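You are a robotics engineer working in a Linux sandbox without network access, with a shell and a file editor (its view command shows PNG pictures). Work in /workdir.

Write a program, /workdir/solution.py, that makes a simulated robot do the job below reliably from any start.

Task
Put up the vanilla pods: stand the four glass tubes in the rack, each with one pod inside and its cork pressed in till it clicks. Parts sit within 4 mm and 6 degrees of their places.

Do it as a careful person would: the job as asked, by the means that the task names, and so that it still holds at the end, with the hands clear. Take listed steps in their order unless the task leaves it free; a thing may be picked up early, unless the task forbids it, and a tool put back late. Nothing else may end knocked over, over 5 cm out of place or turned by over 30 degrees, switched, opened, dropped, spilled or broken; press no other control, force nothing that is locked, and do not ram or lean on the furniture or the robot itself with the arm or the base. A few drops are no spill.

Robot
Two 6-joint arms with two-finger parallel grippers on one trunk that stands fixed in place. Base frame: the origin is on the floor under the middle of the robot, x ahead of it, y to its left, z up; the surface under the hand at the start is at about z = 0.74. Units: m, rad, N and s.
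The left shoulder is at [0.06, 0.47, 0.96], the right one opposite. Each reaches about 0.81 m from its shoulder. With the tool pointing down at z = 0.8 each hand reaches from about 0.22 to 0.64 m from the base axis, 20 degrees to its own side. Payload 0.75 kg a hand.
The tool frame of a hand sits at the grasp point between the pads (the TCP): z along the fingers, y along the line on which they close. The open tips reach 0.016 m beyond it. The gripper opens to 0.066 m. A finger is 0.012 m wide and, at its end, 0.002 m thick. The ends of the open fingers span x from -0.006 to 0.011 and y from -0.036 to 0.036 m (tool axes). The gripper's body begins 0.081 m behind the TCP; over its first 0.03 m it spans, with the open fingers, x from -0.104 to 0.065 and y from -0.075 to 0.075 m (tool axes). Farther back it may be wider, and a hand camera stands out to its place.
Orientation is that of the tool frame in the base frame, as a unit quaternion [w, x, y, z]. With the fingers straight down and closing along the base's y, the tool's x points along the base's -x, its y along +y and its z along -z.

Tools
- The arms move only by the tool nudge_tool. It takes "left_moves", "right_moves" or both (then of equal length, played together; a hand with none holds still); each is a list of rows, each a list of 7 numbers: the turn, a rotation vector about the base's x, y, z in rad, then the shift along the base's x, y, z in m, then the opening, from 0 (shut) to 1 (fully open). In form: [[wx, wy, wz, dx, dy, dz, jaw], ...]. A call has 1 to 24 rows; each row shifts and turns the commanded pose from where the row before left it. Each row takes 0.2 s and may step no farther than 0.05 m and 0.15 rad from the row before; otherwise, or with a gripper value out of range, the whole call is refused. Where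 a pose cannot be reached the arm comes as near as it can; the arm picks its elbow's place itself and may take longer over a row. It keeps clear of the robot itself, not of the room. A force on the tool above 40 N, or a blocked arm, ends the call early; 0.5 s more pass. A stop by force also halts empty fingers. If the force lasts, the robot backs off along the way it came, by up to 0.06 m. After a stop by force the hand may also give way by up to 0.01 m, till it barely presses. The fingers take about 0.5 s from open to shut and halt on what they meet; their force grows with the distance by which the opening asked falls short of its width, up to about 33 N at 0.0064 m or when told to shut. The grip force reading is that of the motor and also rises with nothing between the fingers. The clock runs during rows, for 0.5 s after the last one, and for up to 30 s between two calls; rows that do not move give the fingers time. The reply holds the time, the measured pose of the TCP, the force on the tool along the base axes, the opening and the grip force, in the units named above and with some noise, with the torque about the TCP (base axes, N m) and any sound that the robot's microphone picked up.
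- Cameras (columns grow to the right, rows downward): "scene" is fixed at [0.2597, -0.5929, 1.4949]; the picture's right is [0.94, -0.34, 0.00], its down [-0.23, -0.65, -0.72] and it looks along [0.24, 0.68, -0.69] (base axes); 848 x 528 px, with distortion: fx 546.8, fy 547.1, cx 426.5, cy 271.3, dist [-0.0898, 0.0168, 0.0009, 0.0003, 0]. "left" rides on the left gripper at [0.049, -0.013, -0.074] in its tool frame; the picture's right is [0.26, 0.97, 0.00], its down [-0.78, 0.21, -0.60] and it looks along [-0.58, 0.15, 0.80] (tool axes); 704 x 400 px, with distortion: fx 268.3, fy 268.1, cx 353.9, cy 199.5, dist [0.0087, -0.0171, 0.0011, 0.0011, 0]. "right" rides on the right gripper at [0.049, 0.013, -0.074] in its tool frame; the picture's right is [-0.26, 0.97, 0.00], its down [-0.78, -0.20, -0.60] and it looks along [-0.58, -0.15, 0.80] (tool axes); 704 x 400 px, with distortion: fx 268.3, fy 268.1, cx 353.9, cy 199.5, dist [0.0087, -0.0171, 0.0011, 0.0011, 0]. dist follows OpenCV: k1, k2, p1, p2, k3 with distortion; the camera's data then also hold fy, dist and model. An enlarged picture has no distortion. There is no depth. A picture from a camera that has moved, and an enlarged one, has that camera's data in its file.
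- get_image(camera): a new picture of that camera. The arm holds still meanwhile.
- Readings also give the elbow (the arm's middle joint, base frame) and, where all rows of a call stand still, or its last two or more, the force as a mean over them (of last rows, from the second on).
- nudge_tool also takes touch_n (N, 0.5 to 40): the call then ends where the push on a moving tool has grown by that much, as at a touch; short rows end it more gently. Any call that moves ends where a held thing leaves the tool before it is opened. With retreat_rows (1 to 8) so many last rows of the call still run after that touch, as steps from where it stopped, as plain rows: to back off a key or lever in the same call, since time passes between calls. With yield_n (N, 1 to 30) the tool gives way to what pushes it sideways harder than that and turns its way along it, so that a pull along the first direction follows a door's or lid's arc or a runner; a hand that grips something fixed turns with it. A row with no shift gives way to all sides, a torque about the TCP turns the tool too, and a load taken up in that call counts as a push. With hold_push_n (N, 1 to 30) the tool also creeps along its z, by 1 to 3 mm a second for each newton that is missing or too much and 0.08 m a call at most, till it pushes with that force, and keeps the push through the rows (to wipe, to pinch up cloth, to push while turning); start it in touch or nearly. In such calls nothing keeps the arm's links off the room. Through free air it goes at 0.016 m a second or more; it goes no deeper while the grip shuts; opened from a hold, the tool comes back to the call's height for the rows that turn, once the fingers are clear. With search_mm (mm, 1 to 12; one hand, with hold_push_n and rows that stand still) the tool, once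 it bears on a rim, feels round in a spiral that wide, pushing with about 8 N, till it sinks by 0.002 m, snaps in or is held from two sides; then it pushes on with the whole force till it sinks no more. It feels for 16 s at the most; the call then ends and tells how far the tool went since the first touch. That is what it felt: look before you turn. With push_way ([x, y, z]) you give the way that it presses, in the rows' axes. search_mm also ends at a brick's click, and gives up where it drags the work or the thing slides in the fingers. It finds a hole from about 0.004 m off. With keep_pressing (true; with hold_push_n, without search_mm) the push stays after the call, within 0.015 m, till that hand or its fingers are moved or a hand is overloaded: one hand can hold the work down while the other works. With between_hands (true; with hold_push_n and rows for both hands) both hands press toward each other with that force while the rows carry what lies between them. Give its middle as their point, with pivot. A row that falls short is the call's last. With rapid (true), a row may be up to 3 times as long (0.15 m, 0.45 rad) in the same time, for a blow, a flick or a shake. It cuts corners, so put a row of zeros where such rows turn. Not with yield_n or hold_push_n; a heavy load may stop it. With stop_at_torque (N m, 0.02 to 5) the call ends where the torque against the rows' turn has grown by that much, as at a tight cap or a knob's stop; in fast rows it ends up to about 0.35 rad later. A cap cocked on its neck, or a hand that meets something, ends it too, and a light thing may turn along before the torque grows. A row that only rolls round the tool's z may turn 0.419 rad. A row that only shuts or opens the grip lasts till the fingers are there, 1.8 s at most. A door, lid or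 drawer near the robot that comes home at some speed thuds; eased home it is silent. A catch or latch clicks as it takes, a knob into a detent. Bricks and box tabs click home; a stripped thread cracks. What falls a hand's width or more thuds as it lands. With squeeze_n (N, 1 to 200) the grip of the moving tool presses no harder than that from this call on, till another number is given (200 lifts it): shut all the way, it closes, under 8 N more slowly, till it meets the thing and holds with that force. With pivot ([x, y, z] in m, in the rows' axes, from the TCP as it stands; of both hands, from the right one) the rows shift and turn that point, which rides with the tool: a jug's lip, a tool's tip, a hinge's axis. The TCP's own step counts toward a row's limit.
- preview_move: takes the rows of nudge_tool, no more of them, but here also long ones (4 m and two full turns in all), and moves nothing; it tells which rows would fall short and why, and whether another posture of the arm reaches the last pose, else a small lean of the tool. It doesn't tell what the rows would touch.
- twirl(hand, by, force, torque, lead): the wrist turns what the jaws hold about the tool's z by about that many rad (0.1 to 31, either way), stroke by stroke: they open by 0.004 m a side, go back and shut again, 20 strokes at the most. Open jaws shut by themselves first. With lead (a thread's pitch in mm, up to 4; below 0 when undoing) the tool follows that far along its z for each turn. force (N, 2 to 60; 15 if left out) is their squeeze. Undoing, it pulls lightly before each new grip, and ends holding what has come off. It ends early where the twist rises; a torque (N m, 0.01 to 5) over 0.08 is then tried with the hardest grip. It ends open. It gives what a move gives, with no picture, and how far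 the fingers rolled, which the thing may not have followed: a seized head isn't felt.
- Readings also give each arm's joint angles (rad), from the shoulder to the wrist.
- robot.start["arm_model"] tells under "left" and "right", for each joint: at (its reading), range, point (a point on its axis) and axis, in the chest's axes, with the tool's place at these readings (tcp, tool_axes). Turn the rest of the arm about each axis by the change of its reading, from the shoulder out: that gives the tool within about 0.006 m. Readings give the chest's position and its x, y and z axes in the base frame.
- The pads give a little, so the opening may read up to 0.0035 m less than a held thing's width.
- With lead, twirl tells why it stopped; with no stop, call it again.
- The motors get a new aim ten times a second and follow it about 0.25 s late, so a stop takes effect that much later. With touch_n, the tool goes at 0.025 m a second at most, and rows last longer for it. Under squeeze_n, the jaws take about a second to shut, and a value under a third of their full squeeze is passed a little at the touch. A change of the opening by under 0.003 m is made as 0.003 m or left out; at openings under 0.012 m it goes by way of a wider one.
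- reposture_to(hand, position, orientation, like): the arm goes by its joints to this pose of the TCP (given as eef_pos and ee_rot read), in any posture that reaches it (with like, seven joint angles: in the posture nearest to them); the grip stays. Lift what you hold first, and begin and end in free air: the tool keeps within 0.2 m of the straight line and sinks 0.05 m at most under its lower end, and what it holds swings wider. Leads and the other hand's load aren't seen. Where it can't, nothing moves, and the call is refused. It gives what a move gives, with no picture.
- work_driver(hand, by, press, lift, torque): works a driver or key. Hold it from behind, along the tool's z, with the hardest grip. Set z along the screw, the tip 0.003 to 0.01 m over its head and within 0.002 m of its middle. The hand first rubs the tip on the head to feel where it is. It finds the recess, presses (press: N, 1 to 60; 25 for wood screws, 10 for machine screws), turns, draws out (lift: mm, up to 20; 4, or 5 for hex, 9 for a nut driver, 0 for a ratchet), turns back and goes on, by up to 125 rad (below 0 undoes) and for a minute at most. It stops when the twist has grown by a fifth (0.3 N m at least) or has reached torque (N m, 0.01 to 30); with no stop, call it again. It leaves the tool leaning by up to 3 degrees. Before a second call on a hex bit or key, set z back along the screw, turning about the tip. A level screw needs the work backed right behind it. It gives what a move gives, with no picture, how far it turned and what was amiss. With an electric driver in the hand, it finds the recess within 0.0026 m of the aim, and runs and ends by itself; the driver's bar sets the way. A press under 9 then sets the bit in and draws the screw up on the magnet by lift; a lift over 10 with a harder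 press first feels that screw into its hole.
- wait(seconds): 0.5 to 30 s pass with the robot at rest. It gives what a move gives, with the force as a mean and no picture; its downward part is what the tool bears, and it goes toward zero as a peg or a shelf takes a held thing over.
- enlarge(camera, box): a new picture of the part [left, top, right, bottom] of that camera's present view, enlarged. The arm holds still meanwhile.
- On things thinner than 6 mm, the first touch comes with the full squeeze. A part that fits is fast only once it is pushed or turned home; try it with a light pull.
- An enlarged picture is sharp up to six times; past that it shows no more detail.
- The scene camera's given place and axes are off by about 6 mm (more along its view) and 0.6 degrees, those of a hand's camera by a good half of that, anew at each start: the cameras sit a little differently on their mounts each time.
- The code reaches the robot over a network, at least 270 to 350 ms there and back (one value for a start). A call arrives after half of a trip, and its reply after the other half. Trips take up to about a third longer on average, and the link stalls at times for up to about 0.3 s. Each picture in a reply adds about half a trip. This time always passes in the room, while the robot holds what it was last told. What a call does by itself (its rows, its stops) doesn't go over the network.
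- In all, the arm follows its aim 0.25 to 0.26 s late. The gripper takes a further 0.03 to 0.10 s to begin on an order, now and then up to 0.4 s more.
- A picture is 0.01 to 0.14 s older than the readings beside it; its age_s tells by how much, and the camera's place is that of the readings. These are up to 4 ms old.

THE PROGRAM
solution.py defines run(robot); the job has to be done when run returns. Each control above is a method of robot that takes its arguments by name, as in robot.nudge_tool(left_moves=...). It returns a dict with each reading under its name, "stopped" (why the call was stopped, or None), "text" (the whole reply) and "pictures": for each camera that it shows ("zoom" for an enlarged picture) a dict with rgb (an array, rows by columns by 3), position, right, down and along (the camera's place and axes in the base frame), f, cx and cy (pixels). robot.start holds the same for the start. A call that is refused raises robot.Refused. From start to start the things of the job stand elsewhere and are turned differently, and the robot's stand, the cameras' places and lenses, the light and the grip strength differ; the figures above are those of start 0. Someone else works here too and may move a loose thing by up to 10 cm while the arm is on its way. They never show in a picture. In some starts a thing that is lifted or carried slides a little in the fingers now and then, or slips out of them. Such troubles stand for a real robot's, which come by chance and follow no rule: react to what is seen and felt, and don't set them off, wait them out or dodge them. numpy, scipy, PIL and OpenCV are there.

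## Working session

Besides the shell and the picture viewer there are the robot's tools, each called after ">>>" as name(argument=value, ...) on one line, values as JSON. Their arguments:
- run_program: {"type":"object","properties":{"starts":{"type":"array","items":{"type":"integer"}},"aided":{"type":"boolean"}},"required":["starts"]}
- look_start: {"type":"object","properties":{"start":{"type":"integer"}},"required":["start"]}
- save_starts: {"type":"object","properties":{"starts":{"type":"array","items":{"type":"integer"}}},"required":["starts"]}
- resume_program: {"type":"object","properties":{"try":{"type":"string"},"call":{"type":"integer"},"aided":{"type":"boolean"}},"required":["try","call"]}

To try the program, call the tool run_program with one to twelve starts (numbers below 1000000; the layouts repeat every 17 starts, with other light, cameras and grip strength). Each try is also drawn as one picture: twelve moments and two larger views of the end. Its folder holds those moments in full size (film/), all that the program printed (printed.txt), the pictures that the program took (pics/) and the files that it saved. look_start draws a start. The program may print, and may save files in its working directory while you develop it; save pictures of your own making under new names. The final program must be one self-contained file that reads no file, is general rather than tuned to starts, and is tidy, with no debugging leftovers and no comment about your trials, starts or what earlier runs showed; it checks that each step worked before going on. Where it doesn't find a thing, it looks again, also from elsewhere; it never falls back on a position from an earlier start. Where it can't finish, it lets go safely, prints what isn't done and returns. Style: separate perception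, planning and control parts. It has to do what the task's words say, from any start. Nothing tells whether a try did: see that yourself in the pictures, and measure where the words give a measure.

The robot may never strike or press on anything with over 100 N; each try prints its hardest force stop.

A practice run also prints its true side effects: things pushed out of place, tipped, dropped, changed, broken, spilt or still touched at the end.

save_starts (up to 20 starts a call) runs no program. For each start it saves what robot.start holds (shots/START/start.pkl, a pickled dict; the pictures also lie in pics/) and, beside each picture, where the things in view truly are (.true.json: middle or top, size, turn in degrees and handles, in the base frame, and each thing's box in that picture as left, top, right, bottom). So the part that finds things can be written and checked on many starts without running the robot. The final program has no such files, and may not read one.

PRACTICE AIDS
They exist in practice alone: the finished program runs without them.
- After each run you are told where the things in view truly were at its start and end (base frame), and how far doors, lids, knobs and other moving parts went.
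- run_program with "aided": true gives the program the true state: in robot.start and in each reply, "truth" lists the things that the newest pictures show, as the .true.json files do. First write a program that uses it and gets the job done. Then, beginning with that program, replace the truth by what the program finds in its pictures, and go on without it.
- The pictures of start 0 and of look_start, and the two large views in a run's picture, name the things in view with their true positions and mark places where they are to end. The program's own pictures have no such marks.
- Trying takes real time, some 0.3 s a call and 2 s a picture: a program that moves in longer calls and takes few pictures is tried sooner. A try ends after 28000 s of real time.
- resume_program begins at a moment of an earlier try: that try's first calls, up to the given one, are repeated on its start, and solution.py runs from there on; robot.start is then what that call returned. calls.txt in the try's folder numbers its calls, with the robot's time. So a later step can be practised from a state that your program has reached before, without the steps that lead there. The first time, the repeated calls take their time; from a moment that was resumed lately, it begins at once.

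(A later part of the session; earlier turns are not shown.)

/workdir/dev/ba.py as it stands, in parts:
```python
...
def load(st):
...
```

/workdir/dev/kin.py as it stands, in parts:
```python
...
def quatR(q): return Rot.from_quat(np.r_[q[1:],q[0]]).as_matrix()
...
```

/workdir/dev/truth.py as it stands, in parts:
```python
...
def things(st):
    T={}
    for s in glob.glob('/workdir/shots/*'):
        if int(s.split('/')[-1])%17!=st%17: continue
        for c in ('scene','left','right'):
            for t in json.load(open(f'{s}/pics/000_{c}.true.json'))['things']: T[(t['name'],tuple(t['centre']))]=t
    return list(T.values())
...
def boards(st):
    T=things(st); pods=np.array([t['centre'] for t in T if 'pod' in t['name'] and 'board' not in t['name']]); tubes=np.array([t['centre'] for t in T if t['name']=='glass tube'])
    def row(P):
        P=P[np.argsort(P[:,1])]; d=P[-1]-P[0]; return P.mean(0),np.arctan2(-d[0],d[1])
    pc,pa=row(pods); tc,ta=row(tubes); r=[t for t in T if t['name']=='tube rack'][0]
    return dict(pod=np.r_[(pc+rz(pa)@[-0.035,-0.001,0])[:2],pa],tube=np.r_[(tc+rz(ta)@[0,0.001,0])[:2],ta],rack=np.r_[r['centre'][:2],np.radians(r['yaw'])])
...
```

View /workdir/tmp/a.png

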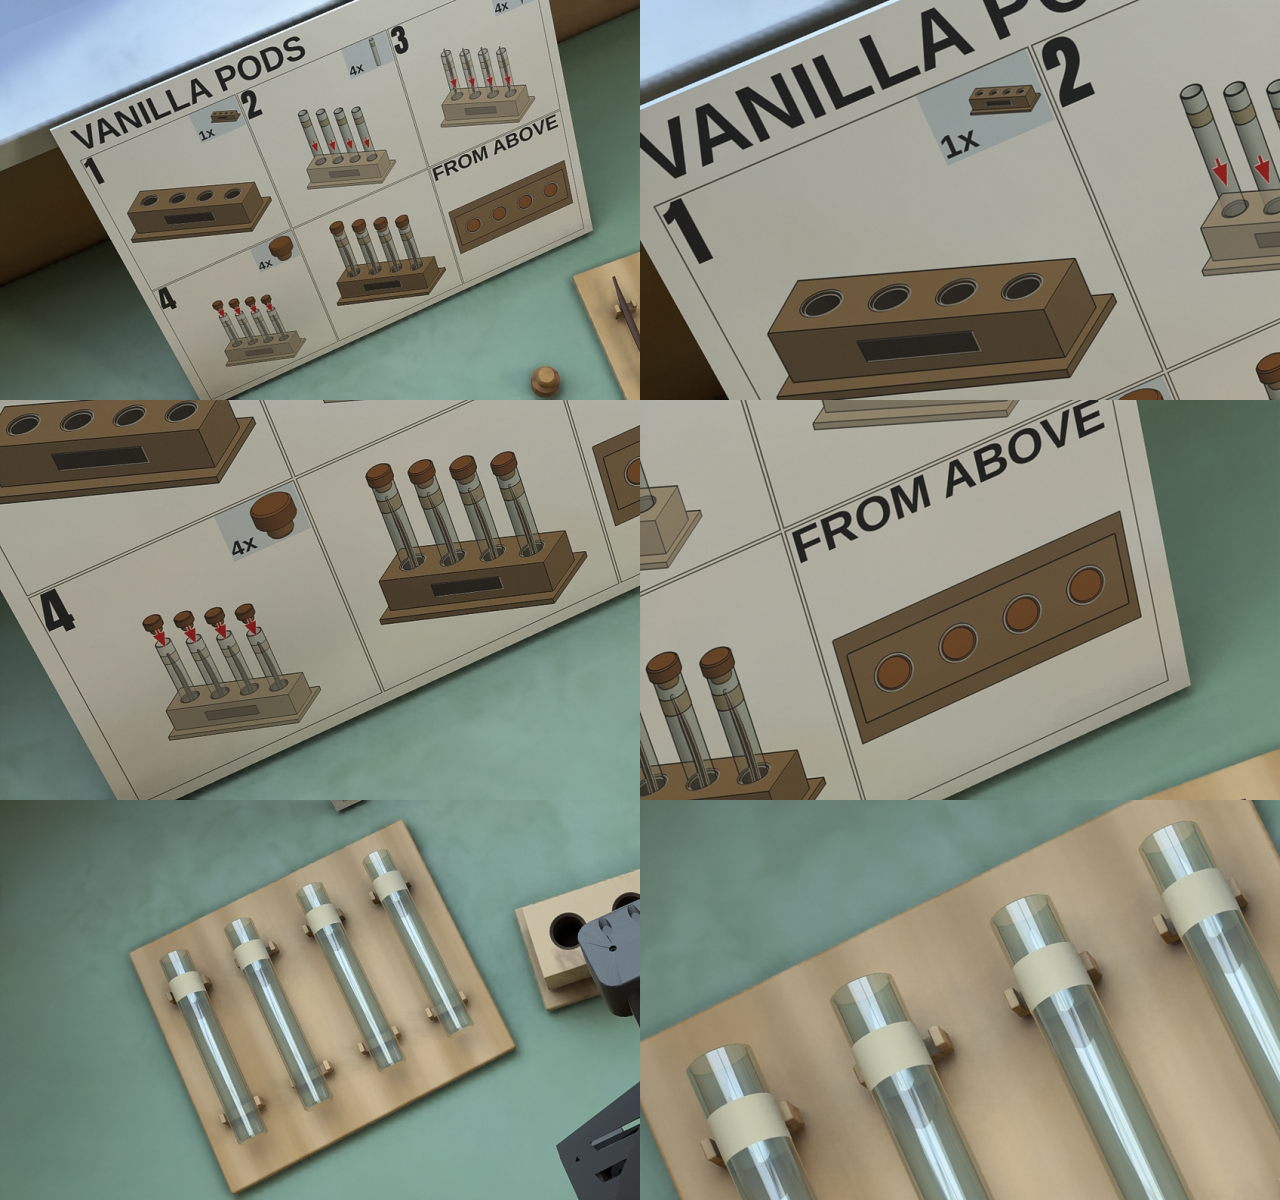

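View /workdir/tmp/b.png

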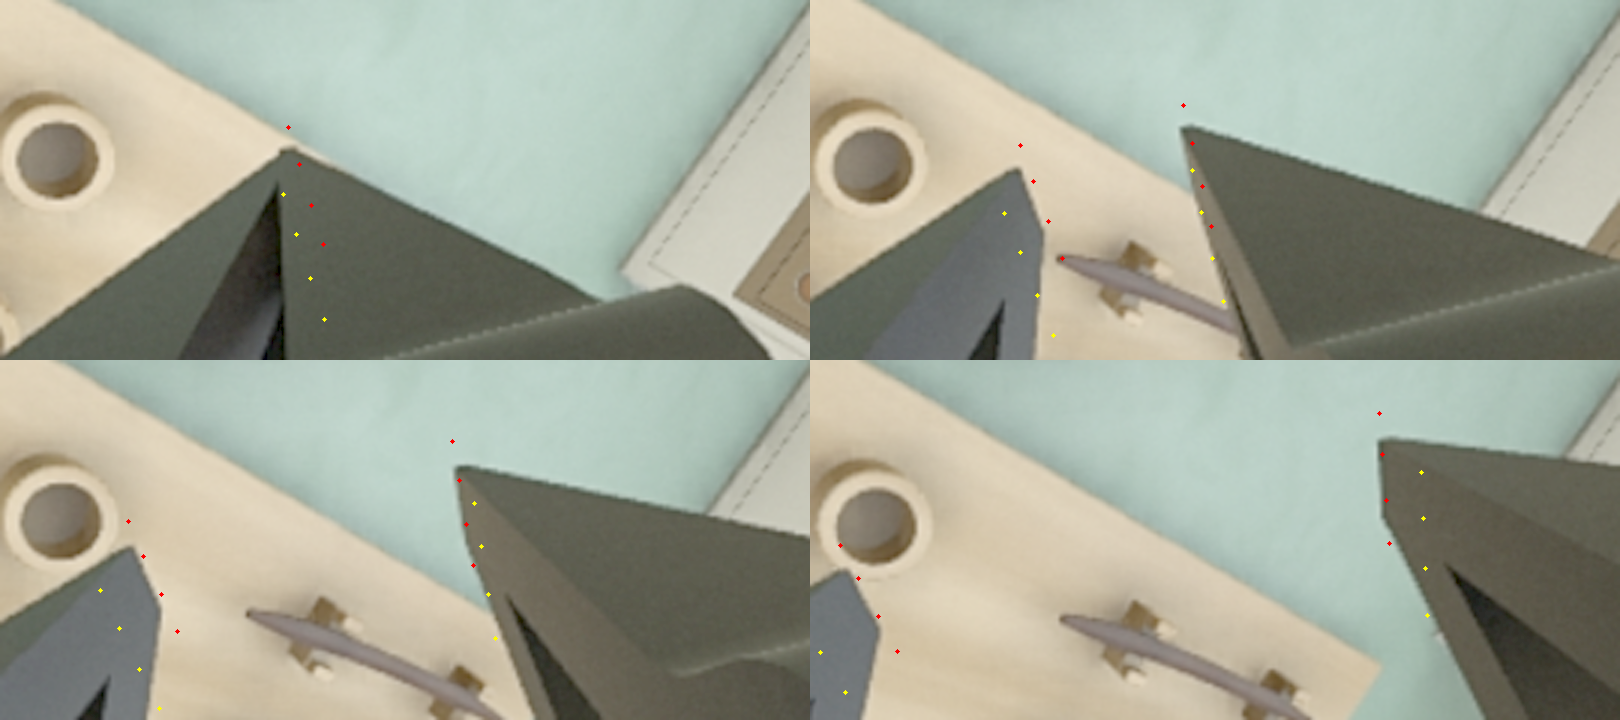

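```bash
mkdir -p /workdir/src; cd /workdir/src; grep -n enlarge ../runs/003_start12/calls.txt | head -3; cat ../runs/003_start12/pics/00[1-3]_zoom.json; echo
cat > a_model.py <<'E'
"""Put up the vanilla pods: tubes into the rack, a pod into each tube, a cork on top.

The program has five parts: models (shapes and kinematics), perception (pictures
to poses), planning (poses to paths), control (paths to robot calls) and the job.
All poses are 4 x 4 matrices in one world frame, whose plane z = TABLE is the
table top. The z axis of a part points the way that is up once it is in place.
"""
import itertools
from dataclasses import dataclass, field

import cv2
import numpy as np
from scipy.spatial.transform import Rotation

# =============================================================================
# Models: dimensions, frames, kinematics
# =============================================================================

TABLE = 0.74
BOARD_TOP = TABLE + 0.008
RACK_TOP = TABLE + 0.058
BOARD_HALF = {"tube board": (0.110, 0.125), "pod board": (0.125, 0.110)}
RACK_FOOT_HALF = (0.115, 0.045)
RACK_BLOCK_HALF = (0.107, 0.030)
HOLES = (np.arange(4) - 1.5) * 0.052
HOLE_RADIUS = 0.0148
LENGTH = {"tube": 0.165, "pod": 0.136, "cork": 0.026}
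RADIUS = {"tube": 0.012, "pod": 0.004, "cork": 0.014}
LABEL = (0.0435, 0.0615)
PLUG_RADIUS = 0.009
MOUTH = BOARD_TOP + LENGTH["tube"]
SEAT = {"tube": BOARD_TOP + LENGTH["tube"] / 2,
        "pod": BOARD_TOP + 0.002 + LENGTH["pod"] / 2,
        "cork": MOUTH}

SIDES = {"left": -1, "right": 1}
UPPER_ARM, FOREARM, HAND_LENGTH = np.hypot(0.3, 0.06), 0.3, 0.2
ELBOW_BEND = np.arctan2(0.06, 0.3)
# Used joint ranges: they keep off the stops, the stretched elbow and the straight wrist.
JOINT_LOW = np.array([-1.9, -1.6, 0.48, -2.98, 0.30, -2.98])
JOINT_HIGH = np.array([1.9, 1.16, 2.90, 2.98, 2.05, 2.98])
FULL_OPENING = 0.066
PAD_X = 0.003
UP = np.array([0.0, 0.0, 1.0])


def unit(v):
    return v / np.maximum(np.linalg.norm(v, axis=-1, keepdims=True), 1e-12)


def turn(axis, angle):
    """Poses that turn by the angles about the coordinate axis 0, 1 or 2."""
    angle = np.asarray(angle, float)
    pose = np.tile(np.eye(4), angle.shape + (1, 1))
    i, j = (axis + 1) % 3, (axis + 2) % 3
    pose[..., i, i] = pose[..., j, j] = np.cos(angle)
    pose[..., j, i] = np.sin(angle)
    pose[..., i, j] = -np.sin(angle)
    return pose


def shift(vector):
    vector = np.asarray(vector, float)
    pose = np.tile(np.eye(4), vector.shape[:-1] + (1, 1))
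    pose[..., :3, 3] = vector
    return pose


def twist(values):
    """Poses from rows of a shift and a rotation vector."""
    values = np.asarray(values, float)
    pose = shift(values[..., :3])
    pose[..., :3, :3] = Rotation.from_rotvec(values[..., 3:]).as_matrix()
    return pose


def flat_pose(x, y, yaw):
    return shift(np.stack(np.broadcast_arrays(x, y, 0.0), -1)) @ turn(2, yaw)


def axis_pose(origin, axis):
    """Poses with the given z axis and a level y axis."""
    axis = unit(np.asarray(axis, float))
    return (shift(origin) @ turn(2, np.arctan2(axis[..., 1], axis[..., 0]))
            @ turn(1, np.arccos(np.clip(axis[..., 2], -1, 1))))


def inverse(pose):
    return np.linalg.inv(pose)


def carry(pose, points):
    """Points [n, 3] given in the poses [..., 4, 4], as [..., n, 3]."""
    return points @ np.swapaxes(pose[..., :3, :3], -1, -2) + pose[..., None, :3, 3]


def turn_between(a, b):
    """Rotation vector, in world axes, that takes pose a to pose b."""
    return Rotation.from_matrix(b[..., :3, :3] @ np.swapaxes(a[..., :3, :3], -1, -2)).as_rotvec()


def distance(a, b):
    return float(np.linalg.norm(a[:3, 3] - b[:3, 3]))


def grid(*axes):
    """All combinations of the values, as one column per argument."""
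    return [column.ravel() for column in np.meshgrid(*axes, indexing="ij")]


def box_points(xs, ys, zs):
    return np.stack(grid(xs, ys, zs), -1)


def finger_slice(side, opening, z):
    """Corners of a finger's cross-section at the height z of the tool frame."""
    taper = min((0.016 - z) / 0.071, 1.0)
    half, thick = 0.0055 + 0.023 * taper, 0.002 + 0.027 * taper
    return box_points([PAD_X - half, PAD_X, PAD_X + half],
                      side * (opening / 2 + np.array([0, thick])), [z])


def hand_pieces(opening):
    """The hand as convex point sets in the tool frame: fingers, rail, both cameras, motor."""
    levels = [0.016, 0.008, 0.0, -0.01, -0.022, -0.038, -0.055, -0.078]
    fingers = [np.vstack([finger_slice(side, opening, z) for z in levels]) for side in (-1, 1)]
    return fingers + [
        box_points([-0.028, 0.0, 0.03], np.linspace(-0.078, 0.078, 9), [-0.078, -0.108]),
        box_points([0.035, 0.05, 0.066], [-0.024, 0.0, 0.024], [-0.074, -0.1]),
        box_points([-0.05, -0.075, -0.1, -0.122], [-0.024, 0.0, 0.024], [-0.096, -0.12, -0.145]),
        box_points([-0.032, 0.0, 0.03], [-0.025, 0.025], [-0.12, -0.15, -0.18])]


class Arm:
    """Kinematics of one arm. Joint angles are as read; poses are corrected by `errors`."""

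    def __init__(self, name):
        self.name, self.side = name, SIDES[name]
        self.shoulder = np.array([0.06, -0.47 * self.side, 0.96])
        self.errors = np.zeros(15)  # joint offsets, shift of the base, twist of the camera
        self.mount = np.eye(4)      # nominal pose of the camera in the tool frame

    def links(self, q):
        """Nominal poses of the elbow, the wrist and the tool."""
        upper = shift(self.shoulder) @ turn(2, self.side * q[..., 0]) @ turn(1, q[..., 1] + ELBOW_BEND)
        elbow = upper @ shift(UPPER_ARM * UP) @ turn(1, q[..., 2] - ELBOW_BEND)
        wrist = elbow @ shift(FOREARM * UP) @ turn(2, self.side * q[..., 3])
        tool = wrist @ turn(1, q[..., 4]) @ turn(2, self.side * q[..., 5]) @ shift(HAND_LENGTH * UP)
        return elbow, wrist, tool

    def nominal(self, q):
        return self.links(q)[2]

    def tool(self, q):
        return shift(self.errors[6:9]) @ self.nominal(q + self.errors[:6])

    def camera_in_tool(self):
        return self.mount @ twist(self.errors[9:])

    def camera(self, q):
        return self.tool(q) @ self.camera_in_tool()

    def solve(self, pose):
        """Joint angles for tool poses; those out of reach come out beyond the joint ranges."""
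        wrist = pose[..., :3, 3] - HAND_LENGTH * pose[..., :3, 2] - self.shoulder - self.errors[6:9]
        cosine = ((wrist ** 2).sum(-1) - UPPER_ARM ** 2 - FOREARM ** 2) / (2 * UPPER_ARM * FOREARM)
        bend = np.arccos(np.clip(cosine, -1, 1))
        yaw = np.arctan2(wrist[..., 1], wrist[..., 0])
        pitch = (np.arctan2(np.hypot(wrist[..., 0], wrist[..., 1]), wrist[..., 2])
                 - np.arctan2(FOREARM * np.sin(bend), UPPER_ARM + FOREARM * np.cos(bend)))
        rest = turn(1, -pitch - bend) @ turn(2, -yaw) @ pose
        return np.stack([self.side * yaw, pitch - ELBOW_BEND, bend + ELBOW_BEND,
                         self.side * np.arctan2(rest[..., 1, 2], rest[..., 0, 2]),
                         np.arccos(np.clip(rest[..., 2, 2], -1, 1)),
                         self.side * np.arctan2(rest[..., 2, 1], -rest[..., 2, 0])], -1) - self.errors[:6]

    def bones(self, q):
        """Shoulder, elbow and wrist points [..., 3, 3]."""
        elbow, wrist, _ = self.links(q + self.errors[:6])
        shoulder = np.broadcast_to(self.shoulder, elbow.shape[:-2] + (3,))
        return np.stack([shoulder, elbow[..., :3, 3], wrist[..., :3, 3]], -2) + self.errors[6:9]


def joint_margin(q):
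    return np.minimum(q - JOINT_LOW, JOINT_HIGH - q).min(-1)


@dataclass(eq=False)
class Part:
    """A tube, pod or cork. The pose is in the world, or in the tool frame while it is held."""
    kind: str
    pose: np.ndarray
    score: float = 0.0


@dataclass
class World:
    """What is known of the table."""
    fixtures: dict = field(default_factory=dict)  # boards and rack: name -> (x, y, yaw)
    loose: list = field(default_factory=list)
    filled: list = field(default_factory=lambda: [set() for _ in HOLES])  # kinds in each hole

    def seat(self, kind, hole):
        """Pose of a part that is in place."""
        return flat_pose(*self.fixtures["rack"]) @ shift([HOLES[hole], 0, SEAT[kind]])
E
cat > c_plan.py <<'E'


# =============================================================================
# Planning: clearance, paths, grasps, viewpoints, the way of the rack
# =============================================================================

def block(pose, low, high):
    """A solid: inverse pose of its middle, half sizes, and whether it is round."""
    low, high = np.array(low, float), np.array(high, float)
    return inverse(pose @ shift((low + high) / 2)), (high - low) / 2, False


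def cylinder(pose, radius, low, high):
    return inverse(pose @ shift((low + high) / 2 * UP)), np.array([radius, (high - low) / 2]), True


def part_solids(kind, pose):
    half = LENGTH[kind] / 2
    if kind == "cork":
        return [cylinder(pose, RADIUS[kind], 0, half), cylinder(pose, PLUG_RADIUS, -half, 0)]
    return [cylinder(pose, RADIUS[kind], -half, half)]


def fixture_solids(name, place):
    pose = flat_pose(*place)
    if name == "rack":
        return [block(pose, (-a, -b, TABLE), (a, b, top))
                for (a, b), top in ((RACK_FOOT_HALF, BOARD_TOP), (RACK_BLOCK_HALF, RACK_TOP))]
    a, b = BOARD_HALF[name]
    solids = [block(pose, (-a, -b, TABLE), (a, b, BOARD_TOP))]
    if name == "tube board":
        return solids + [block(pose, (x - 0.005, -0.11, TABLE), (x + 0.005, 0.11, TABLE + 0.024))
                         for x in (-0.054, 0.054)]
    solids += [block(pose, (x - 0.004, -0.09, TABLE), (x + 0.004, 0.09, TABLE + 0.027))
               for x in (0.0, 0.07)]
    return solids + [cylinder(pose @ shift([-0.09, y, 0]), 0.0135, TABLE, TABLE + 0.022) for y in HOLES]


def arm_solids(arm, q, opening):
    tool, bones = arm.tool(q), arm.bones(q)
    solids = [block(tool, piece.min(0), piece.max(0)) for piece in hand_pieces(opening)[2:]]
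    for side, (near, far) in itertools.product((-1, 1), ((0.016, -0.005), (-0.005, -0.03), (-0.03, -0.078))):
        corners = np.vstack([finger_slice(side, opening, z) for z in (near, far)])
        solids.append(block(tool, corners.min(0), corners.max(0)))
    return solids + [cylinder(axis_pose(a, b - a), 0.045, -0.045, np.linalg.norm(b - a) + 0.035)
                     for a, b in zip(bones, bones[1:])]


def world_solids(world, without=()):
    """The room, the fixtures and the parts, but for the parts and fixture names left out."""
    room = np.eye(4)
    solids = [block(room, (-2, -2, -1), (2, 2, TABLE)),       # table
              block(room, (-2, -2, -1), (0.20, 2, 0.835)),    # the robot's stand
              block(room, (0.765, -0.2, -1), (2, 0.4, 1.03)),  # leaflet
              block(room, (0.85, -2, -1), (2, 2, 3)),          # window
              block(room, (-2, 0.71, -1), (2, 2, 3))]          # wall
    for name, place in world.fixtures.items():
        if name not in without:
            solids += fixture_solids(name, place)
    for part in world.loose:
        if part not in without:
            solids += part_solids(part.kind, part.pose)
    for hole, kinds in enumerate(world.filled):
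        for kind in kinds - {"pod"}:
            solids += part_solids(kind, world.seat(kind, hole))
    return solids


def gap(points, solids):
    """Signed distance from each point to the nearest solid."""
    flat = points.reshape(-1, 3).astype(np.float32).T
    nearest = np.full(flat.shape[1], 1.0, np.float32)
    for pose, half, is_round in solids:
        local = np.abs(pose[:3, :3].astype(np.float32) @ flat + pose[:3, 3:].astype(np.float32))
        if is_round:
            local = np.stack([np.sqrt(local[0] ** 2 + local[1] ** 2), local[2]])
        local -= half[:, None].astype(np.float32)
        outside = np.sqrt((np.maximum(local, 0) ** 2).sum(0))
        np.minimum(nearest, outside + np.minimum(local.max(0), 0), out=nearest)
    return nearest.reshape(points.shape[:-1])


def clearance(arm, q, opening, solids, held=None):
    """Least room left round the arm in each posture; far from the fingertips more is asked for."""
    points = np.vstack(hand_pieces(opening))
    padding = np.clip(-0.1 * points[:, 2], 0, 0.008)
    bulk = points[:, 2] < -0.07
    tool, bones = arm.tool(q), arm.bones(q)
    hand = carry(tool, points)
    room = (gap(hand, solids) - padding).min(-1)
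    share = np.linspace(0, 1, 8)[:, None]
    forearm = bones[..., 1:2, :] * (1 - share) + bones[..., 2:, :] * share
    room = np.minimum(room, gap(forearm, solids).min(-1) - 0.045)
    own = np.linalg.norm(hand[..., bulk, None, :] - forearm[..., None, 2:6, :], axis=-1).min((-1, -2))
    room = np.where(own < 0.05, np.minimum(room, own - 0.05), room)
    if held is not None:
        half, radius = LENGTH[held.kind] / 2, RADIUS[held.kind]
        spine = np.linspace(radius - half, half - radius, 12)[:, None] * UP
        room = np.minimum(room, gap(carry(tool @ held.pose, spine), solids).min(-1) - radius)
    return room


def joint_line(a, b, step=0.05):
    return np.linspace(a, b, int(np.abs(b - a).max() / step) + 2)


def tool_line(arm, start, goal, step=0.005):
    """Postures that take the tool straight from one pose to another."""
    spin = turn_between(start, goal)
    count = int(max(distance(start, goal) / step, np.linalg.norm(spin) / 0.06)) + 2
    share = np.linspace(0, 1, count)[:, None]
    poses = twist(share * np.r_[0, 0, 0, spin]) @ start
    poses[:, :3, 3] = start[:3, 3] + share * (goal[:3, 3] - start[:3, 3])
    return arm.solve(poses)


def plan_path(arm, start, goal, opening, solids, held=None):
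    """Corner postures of a free path, or None. It keeps 3 cm off things except near its ends."""
    ends = np.array([start, goal])
    end_room = clearance(arm, ends, opening, solids, held)
    end_points = arm.tool(ends)[:, :3, 3]

    def is_free(a, b):
        line = joint_line(a, b)
        away = np.linalg.norm(arm.tool(line)[:, None, :3, 3] - end_points, axis=-1)
        needed = np.minimum(0.03, (end_room - 0.003 + 0.15 * away).min(-1))
        return all((clearance(arm, line[k::4], opening, solids, held) >= needed[k::4]).all()
                   for k in (2, 0, 1, 3) if k < len(line))

    if is_free(start, goal):
        return [goal]
    random = np.random.default_rng(0)
    between = start + random.choice([0, 0, 0.3, 0.5, 0.7, 1, 1], (400, 1)) * (goal - start)
    offsets = random.normal(0, 0.05, (400, 3)) + random.uniform(0.02, 0.2, (400, 1)) * UP
    vias = np.vstack([arm.solve(shift(offsets) @ arm.tool(between)),
                      between + random.normal(0, 0.3, (400, 6))])
    vias = vias[joint_margin(vias) > 0]
    vias = vias[clearance(arm, vias, opening, solids, held) > 0.035]
    weights = np.array([3, 3, 2, 1, 1, 0.5])
    length = sum(np.linalg.norm((vias - end) * weights, axis=1) for end in ends)
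    from_start, to_goal = [], []
    for via in vias[np.argsort(length)][:120]:
        first, second = is_free(start, via), is_free(via, goal)
        if first and second:
            return [via, goal]
        pairs = [(via, b) for b in to_goal[:3]] if first else [(a, via) for a in from_start[:3] if second]
        for a, b in pairs:
            if is_free(a, b):
                return [a, b, goal]
        from_start += [via] * first
        to_goal += [via] * second
    return None


@dataclass(frozen=True)
class Handling:
    """How a kind of part is taken and put in place."""
    heights: tuple     # places along its axis where it may be gripped, the best first
    angles: tuple      # degrees between the fingers and the part's downward direction
    best_angle: float
    depth: float       # how far beyond the TCP its axis is held
    opening: float     # of the fingers, to take it and to let it go
    squeeze: float
    release: float     # height of its middle when it is let go; None: with the fingers at the mouth
    entry: float       # height of its middle when it is about to enter


HANDLING = {
    "tube": Handling((0.02, 0.03, 0.005), tuple(range(65, 120, 5)), 90, 0.005, 0.042, 20,
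                     SEAT["tube"], RACK_TOP + LENGTH["tube"] / 2),
    "pod": Handling((0.05, 0.018, -0.005), tuple(range(50, 131, 5)), 80, 0.009, 0.024, 8,
                    None, MOUTH + LENGTH["pod"] / 2),
    "cork": Handling((0.0065,), tuple(range(0, 121, 8)), 20, 0.007, 0.044, 30,
                     MOUTH, MOUTH + LENGTH["cork"] / 2)}
HOVER = 0.015    # gap under a part that waits above its place
STANDOFF = 0.06  # from where the open hand goes straight to a part


def grip_pose(kind, height, angle, flip):
    """Tool poses in the frame of a part that they grip across its axis."""
    return (shift(np.multiply.outer(height, UP)) @ turn(1, np.pi - np.radians(angle))
            @ turn(2, np.pi * flip) @ shift([-PAD_X, 0, -HANDLING[kind].depth]))


def station_cost(arm, tools, stages):
    """Cost of working at each tool pose; infinite where it cannot be done.

    A stage is (world shift, shift along the fingers, opening, solids, held part, room wanted).
    """
    cost = np.zeros(len(tools))
    postures = [arm.solve(shift(lift) @ tools @ shift(advance * UP)) for lift, advance, *_ in stages]
    for q in postures:
        margin = joint_margin(q)
        jump = np.abs(q - postures[0]).max(-1)
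        cost = np.maximum(cost, np.where((margin > 0) & (jump < 1.2), np.exp(-np.abs(margin) / 0.15), np.inf))
    for q, (_, _, opening, solids, held, wanted) in zip(postures, stages):
        live = np.isfinite(cost)
        if live.any():
            carried = held and Part(held.kind, np.broadcast_to(held.pose, tools.shape)[live])
            room = clearance(arm, q[live], opening, solids, carried)
            cost[live] += np.where(room > 0, 2 * np.maximum(0, 1 - room / wanted) ** 2, np.inf)
    return cost


def pick_cost(arm, tools, kind, solids):
    opening, none = HANDLING[kind].opening, np.zeros(3)
    return station_cost(arm, tools, [
        (none, 0, opening, solids, None, 0.006), (none, -0.02, opening, solids, None, 0.006),
        (none, -STANDOFF, opening, solids, None, 0.015), (0.06 * UP, 0, opening, solids, None, 0.015)])


def release_height(kind, in_hand):
    """Height of a part's middle when it is let go in its place."""
    if HANDLING[kind].release is not None:
        return np.full(in_hand.shape[:-2], HANDLING[kind].release)
    tips = carry(inverse(in_hand), finger_slice(1, 0, 0.016))
    roots = carry(inverse(in_hand), finger_slice(1, 0, -0.022))
    return MOUTH + 0.006 - np.minimum(tips[..., 2], roots[..., 2]).min(-1)


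def place_poses(world, kind, hole, in_hand, spin):
    """Tool poses that hold a part where it is let go, turned about the vertical by the spins."""
    x, y, _ = world.seat(kind, hole)[:3, 3]
    return shift(np.multiply.outer(release_height(kind, in_hand), UP)) @ flat_pose(x, y, spin) @ inverse(in_hand)


def place_cost(arm, tools, held, solids):
    handling, none = HANDLING[held.kind], np.zeros(3)
    rise = np.multiply.outer(handling.entry + HOVER - release_height(held.kind, held.pose), UP)
    width = 2 * RADIUS[held.kind]
    return station_cost(arm, tools, [
        (none, 0, width + 0.012, solids, None, 0.008), (none, -0.025, width + 0.012, solids, None, 0.008),
        (none, -STANDOFF, width + 0.012, solids, None, 0.015), (rise, 0, width, solids, held, 0.012)])


SPINS = np.radians(np.arange(0, 360, 7.5))


def grips_for(kind):
    """Candidate grips, as tool poses in the part's frame, and what each one costs."""
    handling = HANDLING[kind]
    rank, angle, flip = grid(range(len(handling.heights)), handling.angles, (0, 1))
    cost = 0.5 * rank + ((angle - handling.best_angle) / (25 if kind == "tube" else 70)) ** 2
    return grip_pose(kind, np.array(handling.heights)[rank], angle, flip), cost


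def best_picks(arm, part, grips, solids):
    """For each grip, the best tool pose that takes the part with it, and its cost."""
    tools = part.pose @ turn(2, SPINS) @ grips[:, None]
    cost = pick_cost(arm, tools.reshape(-1, 4, 4), part.kind, solids).reshape(tools.shape[:2])
    cost += 6 * tools[..., 2, 1] ** 2
    return tools[np.arange(len(grips)), cost.argmin(1)], cost.min(1)


def best_places(arm, world, kind, hole, in_hand, solids):
    """For each pose in the hand, the best tool pose that puts the part in place, and its cost."""
    held = np.repeat(in_hand, len(SPINS), 0)
    tools = place_poses(world, kind, hole, held, np.tile(SPINS, len(in_hand)))
    cost = place_cost(arm, tools, Part(kind, held), solids).reshape(len(in_hand), -1)
    return tools.reshape(cost.shape + (4, 4))[np.arange(len(in_hand)), cost.argmin(1)], cost.min(1)


def plan_transfer(arm, world, part, hole, others):
    """Cost and pick pose of the best way to bring a loose part straight to its place."""
    grips, cost = grips_for(part.kind)
    picks, picking = best_picks(arm, part, grips, world_solids(world, [part]) + others)
    cost = cost + picking
    live = np.isfinite(cost)
    if live.any():
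        cost[live] += best_places(arm, world, part.kind, hole, inverse(grips[live]),
                                  world_solids(world, [part]) + others)[1]
    return cost.min(), picks[cost.argmin()]
E
cd ../dev; cat > sim.py <<'E'
import sys,time,os
sys.path.insert(0,'/workdir/dev')
import truth as TR, pickle
for f in ('a_model','b_see','c_plan','d_control','e_job'):
    if os.path.exists(f'/workdir/src/{f}.py'): exec(compile(open(f'/workdir/src/{f}.py').read(),f,'exec'))
np.set_printoptions(precision=4,suppress=True,linewidth=170)
KN={'glass tube':'tube','whole vanilla pod':'pod','cork':'cork'}
def tparts(T):
    out=[]
    for t in T:
        if t['name'] in KN and not any(np.linalg.norm(p.pose[:3,3]-t['centre'])<.003 and p.kind==KN[t['name']] for p in out): out.append(Part(KN[t['name']],axis_pose(t['centre'],TR.axis(t))))
    return out
def tworld(st):
    B=TR.boards(st); w=World({'tube board':B['tube'],'pod board':B['pod'],'rack':B['rack']}); w.loose=tparts(TR.things(st)); return w
def desc(T): 
    z=T[:3,2]; return 'lean %3.0f head %4.0f xup %4.1f ytilt %3.0f'%(np.degrees(np.arccos(-z[2])),np.degrees(np.arctan2(z[1],z[0])),T[2,0],np.degrees(np.arcsin(T[2,1])))
E
cat > t10.py <<'E'
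from sim import *
arms={n:Arm(n) for n in SIDES}
for st in map(int,sys.argv[1:]):
    w=tworld(st); w.fixtures['rack']=np.array([.385,.03,0]); t=time.time()
    for kind in ('tube','pod','cork'):
        for i,p in enumerate(sorted([p for p in w.loose if p.kind==kind],key=lambda p:-p.pose[1,3])):
            hole=3-i; r={n:plan_transfer(a,w,p,hole,[]) for n,a in arms.items()}; n=min(r,key=lambda n:r[n][0]); c,T=r[n]
            ih=inverse(T)@p.pose; P,pc=best_places(arms[n],w,kind,hole,ih[None],world_solids(w,[p]))
            print(st,kind,p.pose[:3,3].round(2),'up %.1f'%p.pose[2,2],n[0],'%.2f'%c,'h %.0f'%(inverse(ih)[2,3]*1e3),desc(T),'|',desc(P[0]),arms[n].solve(P[0]).round(1))
            w.loose.remove(p); w.filled[hole].add(kind)
    print(time.time()-t)
E
python t10.py 0 14 2
```

```text
1:1 0.2 s enlarge
2:2 0.8 s enlarge
3:3 1.3 s enlarge
{"position": [0.2876, 0.2002, 1.7894], "right": [-0.4579, -0.889, 0.0], "down": [-0.8553, 0.4405, -0.2726], "along": [0.2424, -0.1248, -0.9621], "f": 1530.3, "cx": 642.6, "cy": 645.5, "age_s": 0.094}{"position": [0.2876, 0.2002, 1.7894], "right": [-0.4579, -0.889, 0.0], "down": [-0.8553, 0.4405, -0.2726], "along": [0.2424, -0.1248, -0.9621], "f": 3695.2, "cx": 1313.5, "cy": 1320.1, "age_s": 0.08}{"position": [0.2876, 0.2002, 1.7894], "right": [-0.4579, -0.889, 0.0], "down": [-0.8553, 0.4405, -0.2726], "along": [0.2424, -0.1248, -0.9621], "f": 2911.8, "cx": 876.5, "cy": 757.7, "age_s": 0.066}
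0 tube [0.57 0.49 0.77] up 0.0 l 0.30 h 23 lean   0 head    5 xup -0.0 ytilt   0 | lean  90 head  -83 xup -1.0 ytilt  -0 [ 0.6  0.9  1.6  2.2  1.2 -2.6]
0 tube [0.57 0.44 0.77] up 0.0 l 0.32 h 23 lean   0 head    5 xup -0.0 ytilt   0 | lean  90 head  -98 xup -1.0 ytilt  -0 [ 0.6  0.9  1.6  1.9  1.3 -2.6]
0 tube [0.58 0.37 0.77] up 0.0 l 0.41 h 23 lean   0 head    5 xup -0.0 ytilt   0 | lean  90 head -105 xup -1.0 ytilt  -0 [ 0.6  0.9  1.7  1.9  1.4 -2.6]
0 tube [0.58 0.31 0.77] up 0.0 l 0.64 h 23 lean   0 head    5 xup -0.0 ytilt   0 | lean  90 head -105 xup -1.0 ytilt  -0 [ 0.7  0.8  1.9  2.   1.4 -2.7]
0 pod [ 0.61 -0.07  0.76] up 0.0 r 2.84 h -6 lean  29 head   29 xup -0.4 ytilt  15 | lean 115 head   83 xup -0.9 ytilt   0 [ 0.7  1.   1.4  2.5  1.4 -2.6]
0 pod [ 0.61 -0.12  0.76] up 0.0 r 1.97 h -5 lean  21 head   20 xup -0.3 ytilt   7 | lean 110 head   90 xup -0.9 ytilt   0 [ 0.7  0.9  1.6  2.3  1.4 -2.6]
0 pod [ 0.61 -0.17  0.76] up 0.0 r 1.40 h 13 lean  17 head   26 xup  0.3 ytilt  -7 | lean 105 head   82 xup  1.0 ytilt   0 [0.8 0.7 1.8 2.5 1.4 0.3]
0 pod [ 0.61 -0.22  0.76] up 0.0 r 1.07 h 13 lean  17 head   26 xup  0.3 ytilt  -7 | lean 105 head   90 xup  1.0 ytilt   0 [0.9 0.7 1.9 2.5 1.4 0.3]
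0 cork [ 0.46 -0.05  0.76] up 1.0 r 0.27 h 14 lean  32 head  105 xup -0.5 ytilt   0 | lean  32 head   53 xup -0.5 ytilt  -0 [ 0.9  0.7  1.   0.   0.8 -0. ]
0 cork [ 0.49 -0.1   0.76] up 1.0 r 0.14 h 14 lean  24 head   74 xup -0.4 ytilt   3 | lean  24 head   52 xup -0.4 ytilt   0 [ 1.   0.7  1.1 -0.   1.   0.1]
0 cork [ 0.49 -0.22  0.76] up 1.0 r 0.06 h 14 lean  24 head   90 xup -0.4 ytilt   0 | lean  24 head   60 xup -0.4 ytilt  -0 [ 1.   0.6  1.3  0.   0.9 -0. ]
0 cork [ 0.56 -0.31  0.75] up -1.0 l inf h 13 lean 180 head -161 xup  0.0 ytilt   0 | lean   0 head   75 xup -0.0 ytilt  -0 [ 1.1  0.6  1.2 -0.   1.4  2.4]
4.261670112609863
14 tube [0.6  0.54 0.77] up 0.0 l 0.52 h 23 lean   5 head   -2 xup -0.1 ytilt   0 | lean  95 head  -83 xup -1.0 ytilt  -0 [ 0.6  1.   1.6  2.2  1.3 -2.7]
14 tube [0.6  0.48 0.77] up 0.0 l 0.48 h 23 lean   5 head   -2 xup -0.1 ytilt   0 | lean  95 head  -90 xup -1.0 ytilt  -0 [ 0.6  0.9  1.7  2.1  1.4 -2.7]
14 tube [0.6  0.42 0.77] up 0.0 l 0.51 h 23 lean   5 head   -2 xup -0.1 ytilt   0 | lean  95 head  -98 xup -1.0 ytilt  -0 [ 0.6  0.9  1.8  2.1  1.4 -2.7]
14 tube [0.6  0.36 0.77] up 0.0 l 0.76 h 23 lean   0 head   -2 xup -0.0 ytilt   0 | lean  90 head -105 xup -1.0 ytilt  -0 [ 0.7  0.8  1.9  2.   1.4 -2.7]
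14 pod [ 0.57 -0.01  0.76] up 0.0 r 3.60 h -5 lean  30 head   54 xup -0.3 ytilt  22 | lean 110 head   82 xup -0.9 ytilt   0 [ 0.7  0.9  1.4  2.4  1.3 -2.6]
14 pod [ 0.58 -0.06  0.76] up 0.0 r 2.06 h -5 lean  21 head   28 xup -0.3 ytilt   7 | lean 110 head   90 xup -0.9 ytilt   0 [ 0.7  0.9  1.6  2.3  1.4 -2.6]
14 pod [ 0.58 -0.11  0.76] up 0.0 r 1.60 h 13 lean  17 head   34 xup  0.3 ytilt  -7 | lean 105 head   83 xup  1.0 ytilt   0 [0.8 0.7 1.8 2.5 1.4 0.3]
14 pod [ 0.59 -0.17  0.76] up 0.0 r 1.15 h 13 lean  17 head   34 xup  0.3 ytilt  -7 | lean 105 head   90 xup  1.0 ytilt   0 [0.9 0.7 1.9 2.5 1.4 0.3]
14 cork [0.49 0.09 0.75] up 0.0 l inf h 14 lean  90 head   31 xup  1.0 ytilt   0 | lean   0 head   12 xup -0.0 ytilt   0 [ 0.8  1.1  0.2 -0.   1.8  0.8]
14 cork [ 0.48 -0.11  0.76] up 1.0 r 0.18 h 11 lean  32 head   90 xup  0.5 ytilt   0 | lean  32 head   82 xup  0.5 ytilt   0 [0.9 0.6 1.2 0.4 0.9 2.4]
14 cork [ 0.47 -0.18  0.76] up 1.0 r 0.06 h 14 lean  24 head   98 xup -0.4 ytilt   0 | lean  24 head   60 xup -0.4 ytilt  -0 [ 1.   0.6  1.3  0.   0.9 -0. ]
14 cork [ 0.66 -0.22  0.75] up 0.4 l inf h 14 lean  64 head  -39 xup  0.9 ytilt   0 | lean nan head   10 xup -0.0 ytilt   0 [ 1.1  0.6  1.2 -0.   1.4  2.4]
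2.976682186126709
2 tube [0.56 0.39 0.77] up 0.0 l 0.36 h 23 lean   5 head  177 xup  0.1 ytilt   0 | lean  85 head  -83 xup -1.0 ytilt  -0 [ 0.6  0.9  1.6  2.1  1.1 -2.6]
2 tube [0.56 0.34 0.77] up 0.0 l 0.33 h 23 lean   0 head   -3 xup -0.0 ytilt   0 | lean  90 head  -98 xup -1.0 ytilt  -0 [ 0.6  0.9  1.6  1.9  1.3 -2.6]
2 tube [0.55 0.27 0.77] up 0.0 l 0.44 h 23 lean   0 head   -3 xup -0.0 ytilt   0 | lean  90 head -105 xup -1.0 ytilt  -0 [ 0.6  0.9  1.7  1.9  1.4 -2.6]
2 tube [0.55 0.21 0.77] up 0.0 l 0.77 h 23 lean   0 head   -3 xup -0.0 ytilt   0 | lean  90 head -105 xup -1.0 ytilt  -0 [ 0.7  0.8  1.9  2.   1.4 -2.7]
2 pod [ 0.61 -0.16  0.76] up 0.0 r 1.49 h 18 lean  21 head   23 xup -0.3 ytilt   7 | lean 110 head   83 xup -0.9 ytilt  -0 [ 0.7  0.9  1.4  2.4  1.3 -2.6]
2 pod [ 0.62 -0.22  0.76] up 0.0 r 1.20 h 13 lean  17 head   29 xup  0.3 ytilt  -7 | lean 105 head   75 xup  1.0 ytilt   0 [0.8 0.8 1.7 2.6 1.3 0.3]
2 pod [ 0.62 -0.27  0.76] up 0.0 r 1.04 h 13 lean  15 head    3 xup  0.3 ytilt   0 | lean 105 head   82 xup  1.0 ytilt   0 [0.8 0.7 1.8 2.5 1.4 0.3]
2 pod [ 0.62 -0.32  0.76] up 0.0 r 1.02 h 19 lean  10 head    3 xup -0.2 ytilt   0 | lean 100 head  105 xup -1.0 ytilt  -0 [ 0.8  0.7  1.8  2.1  1.4 -2.6]
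2 cork [ 0.51 -0.12  0.75] up 0.0 r 0.80 h 8 lean  34 head   89 xup -0.6 ytilt  -0 | lean  56 head   90 xup  0.8 ytilt   0 [0.7 0.7 1.3 1.1 0.8 1.6]
2 cork [ 0.39 -0.18  0.75] up -1.0 l inf h 13 lean 180 head   18 xup  0.0 ytilt   0 | lean   0 head   -0 xup -0.0 ytilt   0 [ 0.9  0.9  0.7 -0.   1.6  0.9]
2 cork [ 0.52 -0.24  0.76] up 1.0 r 0.07 h 14 lean  24 head  -30 xup -0.4 ytilt   0 | lean  24 head   60 xup -0.4 ytilt   0 [ 1.   0.6  1.3  0.   0.9 -0. ]
2 cork [ 0.41 -0.28  0.75] up -1.0 l inf h 13 lean 180 head   78 xup  0.0 ytilt   0 | lean   0 head   75 xup -0.0 ytilt   0 [ 1.1  0.6  1.2 -0.   1.4  2.4]
3.3329834938049316/workdir/dev/sim.py:16: RuntimeWarning: invalid value encountered in arccos
  z=T[:3,2]; return 'lean %3.0f head %4.0f xup %4.1f ytilt %3.0f'%(np.degrees(np.arccos(-z[2])),np.degrees(np.arctan2(z[1],z[0])),T[2,0],np.degrees(np.arcsin(T[2,1])))
```

```bash
cd /workdir/dev; cat > t11.py <<'E'
from sim import *
L=pickle.load(open('../runs/007_start1/log.pkl','rb'))
r=L[3]['r'] if L[3]['kind']=='move' else L[2]['r']
print({k:v for k,v in r.items() if k.startswith('left') or k=='text'})
M={n:[] for n in SIDES}; D=[]
for l in L:
    if l['kind']=='move': r=l['r']; continue
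    h=l['h']; p=l['p']
    if h=='scene': continue
    a=Arm(h); q=np.delete(r[h+'_joint angles'],2); C=shift(p['position']); C[:3,:3]=np.array([p['right'],p['down'],p['along']]).T
    T=shift(r[h+'_eef_pos']); T[:3,:3]=TR.quatR(np.array(r[h+'_ee_rot']))
    m=inverse(a.nominal(q))@C; m2=inverse(T)@C; M[h].append(np.r_[m[:3,3],Rotation.from_matrix(m[:3,:3]).as_rotvec(),m2[:3,3],Rotation.from_matrix(m2[:3,:3]).as_rotvec()])
    if q[4]>.3: D.append(a.solve(T)-q)
for h in M: print(h,np.mean(M[h],0)*1e3,'\n',np.std(M[h],0)*1e3)
print(np.mean(D,0)*1e3,np.std(D,0)*1e3)
E
python t11.py; grep -n "enlarge" -B3 -A3 exp1.py | head -30
```

```text
Traceback (most recent call last):
  File "/workdir/dev/t11.py", line 3, in <module>
    r=L[3]['r'] if L[3]['kind']=='move' else L[2]['r']
                                             ~~~~^^^^^
KeyError: 'r'
```

```bash
cd /workdir/dev; sed -i "3s/.*/r=[l for l in L if l['kind']=='move'][4]['r']/" t11.py; python t11.py; grep -n "enlarge" -B4 exp1.py exp3.py | head -30
```

```text
{'text': 't: 16.1\nleft_eef_pos: [0.5509, 0.3894, 0.9504]\nleft_ee_rot: [0.007, 0.749, 0.663, 0.009]\nleft_ft_force: [-13.8, 0.6, -2.9]\nleft_moment: [0.06, -0.28, -0.01]\nleft_gripper_width: 0.0661\nleft_finger_force: 0.0\nleft_joint angles: [0.164, 0.499, 0.0, 1.222, -0.005, 1.398, -1.529]\nleft_elbow: [0.2529, 0.4379, 1.1951]\nright_eef_pos: [0.3301, -0.6209, 1.043]\nright_ee_rot: [-0.01, 0.001, 1.0, 0.004]\nright_ft_force: [6.0, -3.6, 1.2]\nright_moment: [-0.05, -0.02, -0.01]\nright_gripper_width: 0.0661\nright_finger_force: 0.1\nright_joint angles: [-0.508, -0.148, 0.0, 1.796, -0.002, 1.517, -0.508]\nright_elbow: [0.073, -0.477, 1.2659]\nchest position: [-0.0, 0.0, 0.9601]\nchest axes: [[1.0, 0.0, 0.0], [0.0, 1.0, 0.0], [0.0, 0.0, 1.0]]', 'left_eef_pos':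 [0.5509, 0.3894, 0.9504], 'left_ee_rot': [0.007, 0.749, 0.663, 0.009], 'left_ft_force': [-13.8, 0.6, -2.9], 'left_moment': [0.06, -0.28, -0.01], 'left_gripper_width': 0.0661, 'left_finger_force': 0.0, 'left_joint angles': [0.164, 0.499, 0.0, 1.222, -0.005, 1.398, -1.529], 'left_elbow': [0.2529, 0.4379, 1.1951]}
left [  48.4861  -12.9174  -74.6175 -544.4069 -419.1177 1263.7431   48.5128  -12.9361  -74.1668 -543.7963 -418.7089 1264.7115] 
 [0.5085 0.4354 0.3755 1.0077 0.8572 1.1393 0.5525 0.5999 0.2358 1.2665 1.0467 1.0137]
right [  48.687    13.079   -74.559  -448.3968 -583.341  1759.7416   48.6942   12.9687  -73.9116 -448.1632 -582.3843 1759.2335] 
 [0.4877 0.6497 0.3548 1.0483 1.3706 0.8824 0.3267 0.3442 0.2183 0.788  0.9736 0.8663]
[-0.0521 -2.2584  1.8646  0.0187  0.18    0.7773] [0.5734 1.0865 1.7588 1.2743 1.5717 1.6092]
exp3.py-41-    a.pic('scene')
exp3.py-42-    p=a.log[-1]['p']
exp3.py-43-    for c in (tg['left'],tg['right'],rack):
exp3.py-44-        Y=(c-p['position'])@np.array([p['right'],p['down'],p['along']]).T; u,v=Y[:2]/Y[2]*p['f']+[p['cx'],p['cy']]; w=0.21*p['f']/Y[2]
exp3.py:45:        r=robot.enlarge(camera='scene',box=[int(max(0,u-w)),int(max(0,v-w*.62)),int(min(848,u+w)),int(min(528,v+w*.62))]); a.log.append(dict(kind='pic',h='scene',p=r['pictures']['zoom']))
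```

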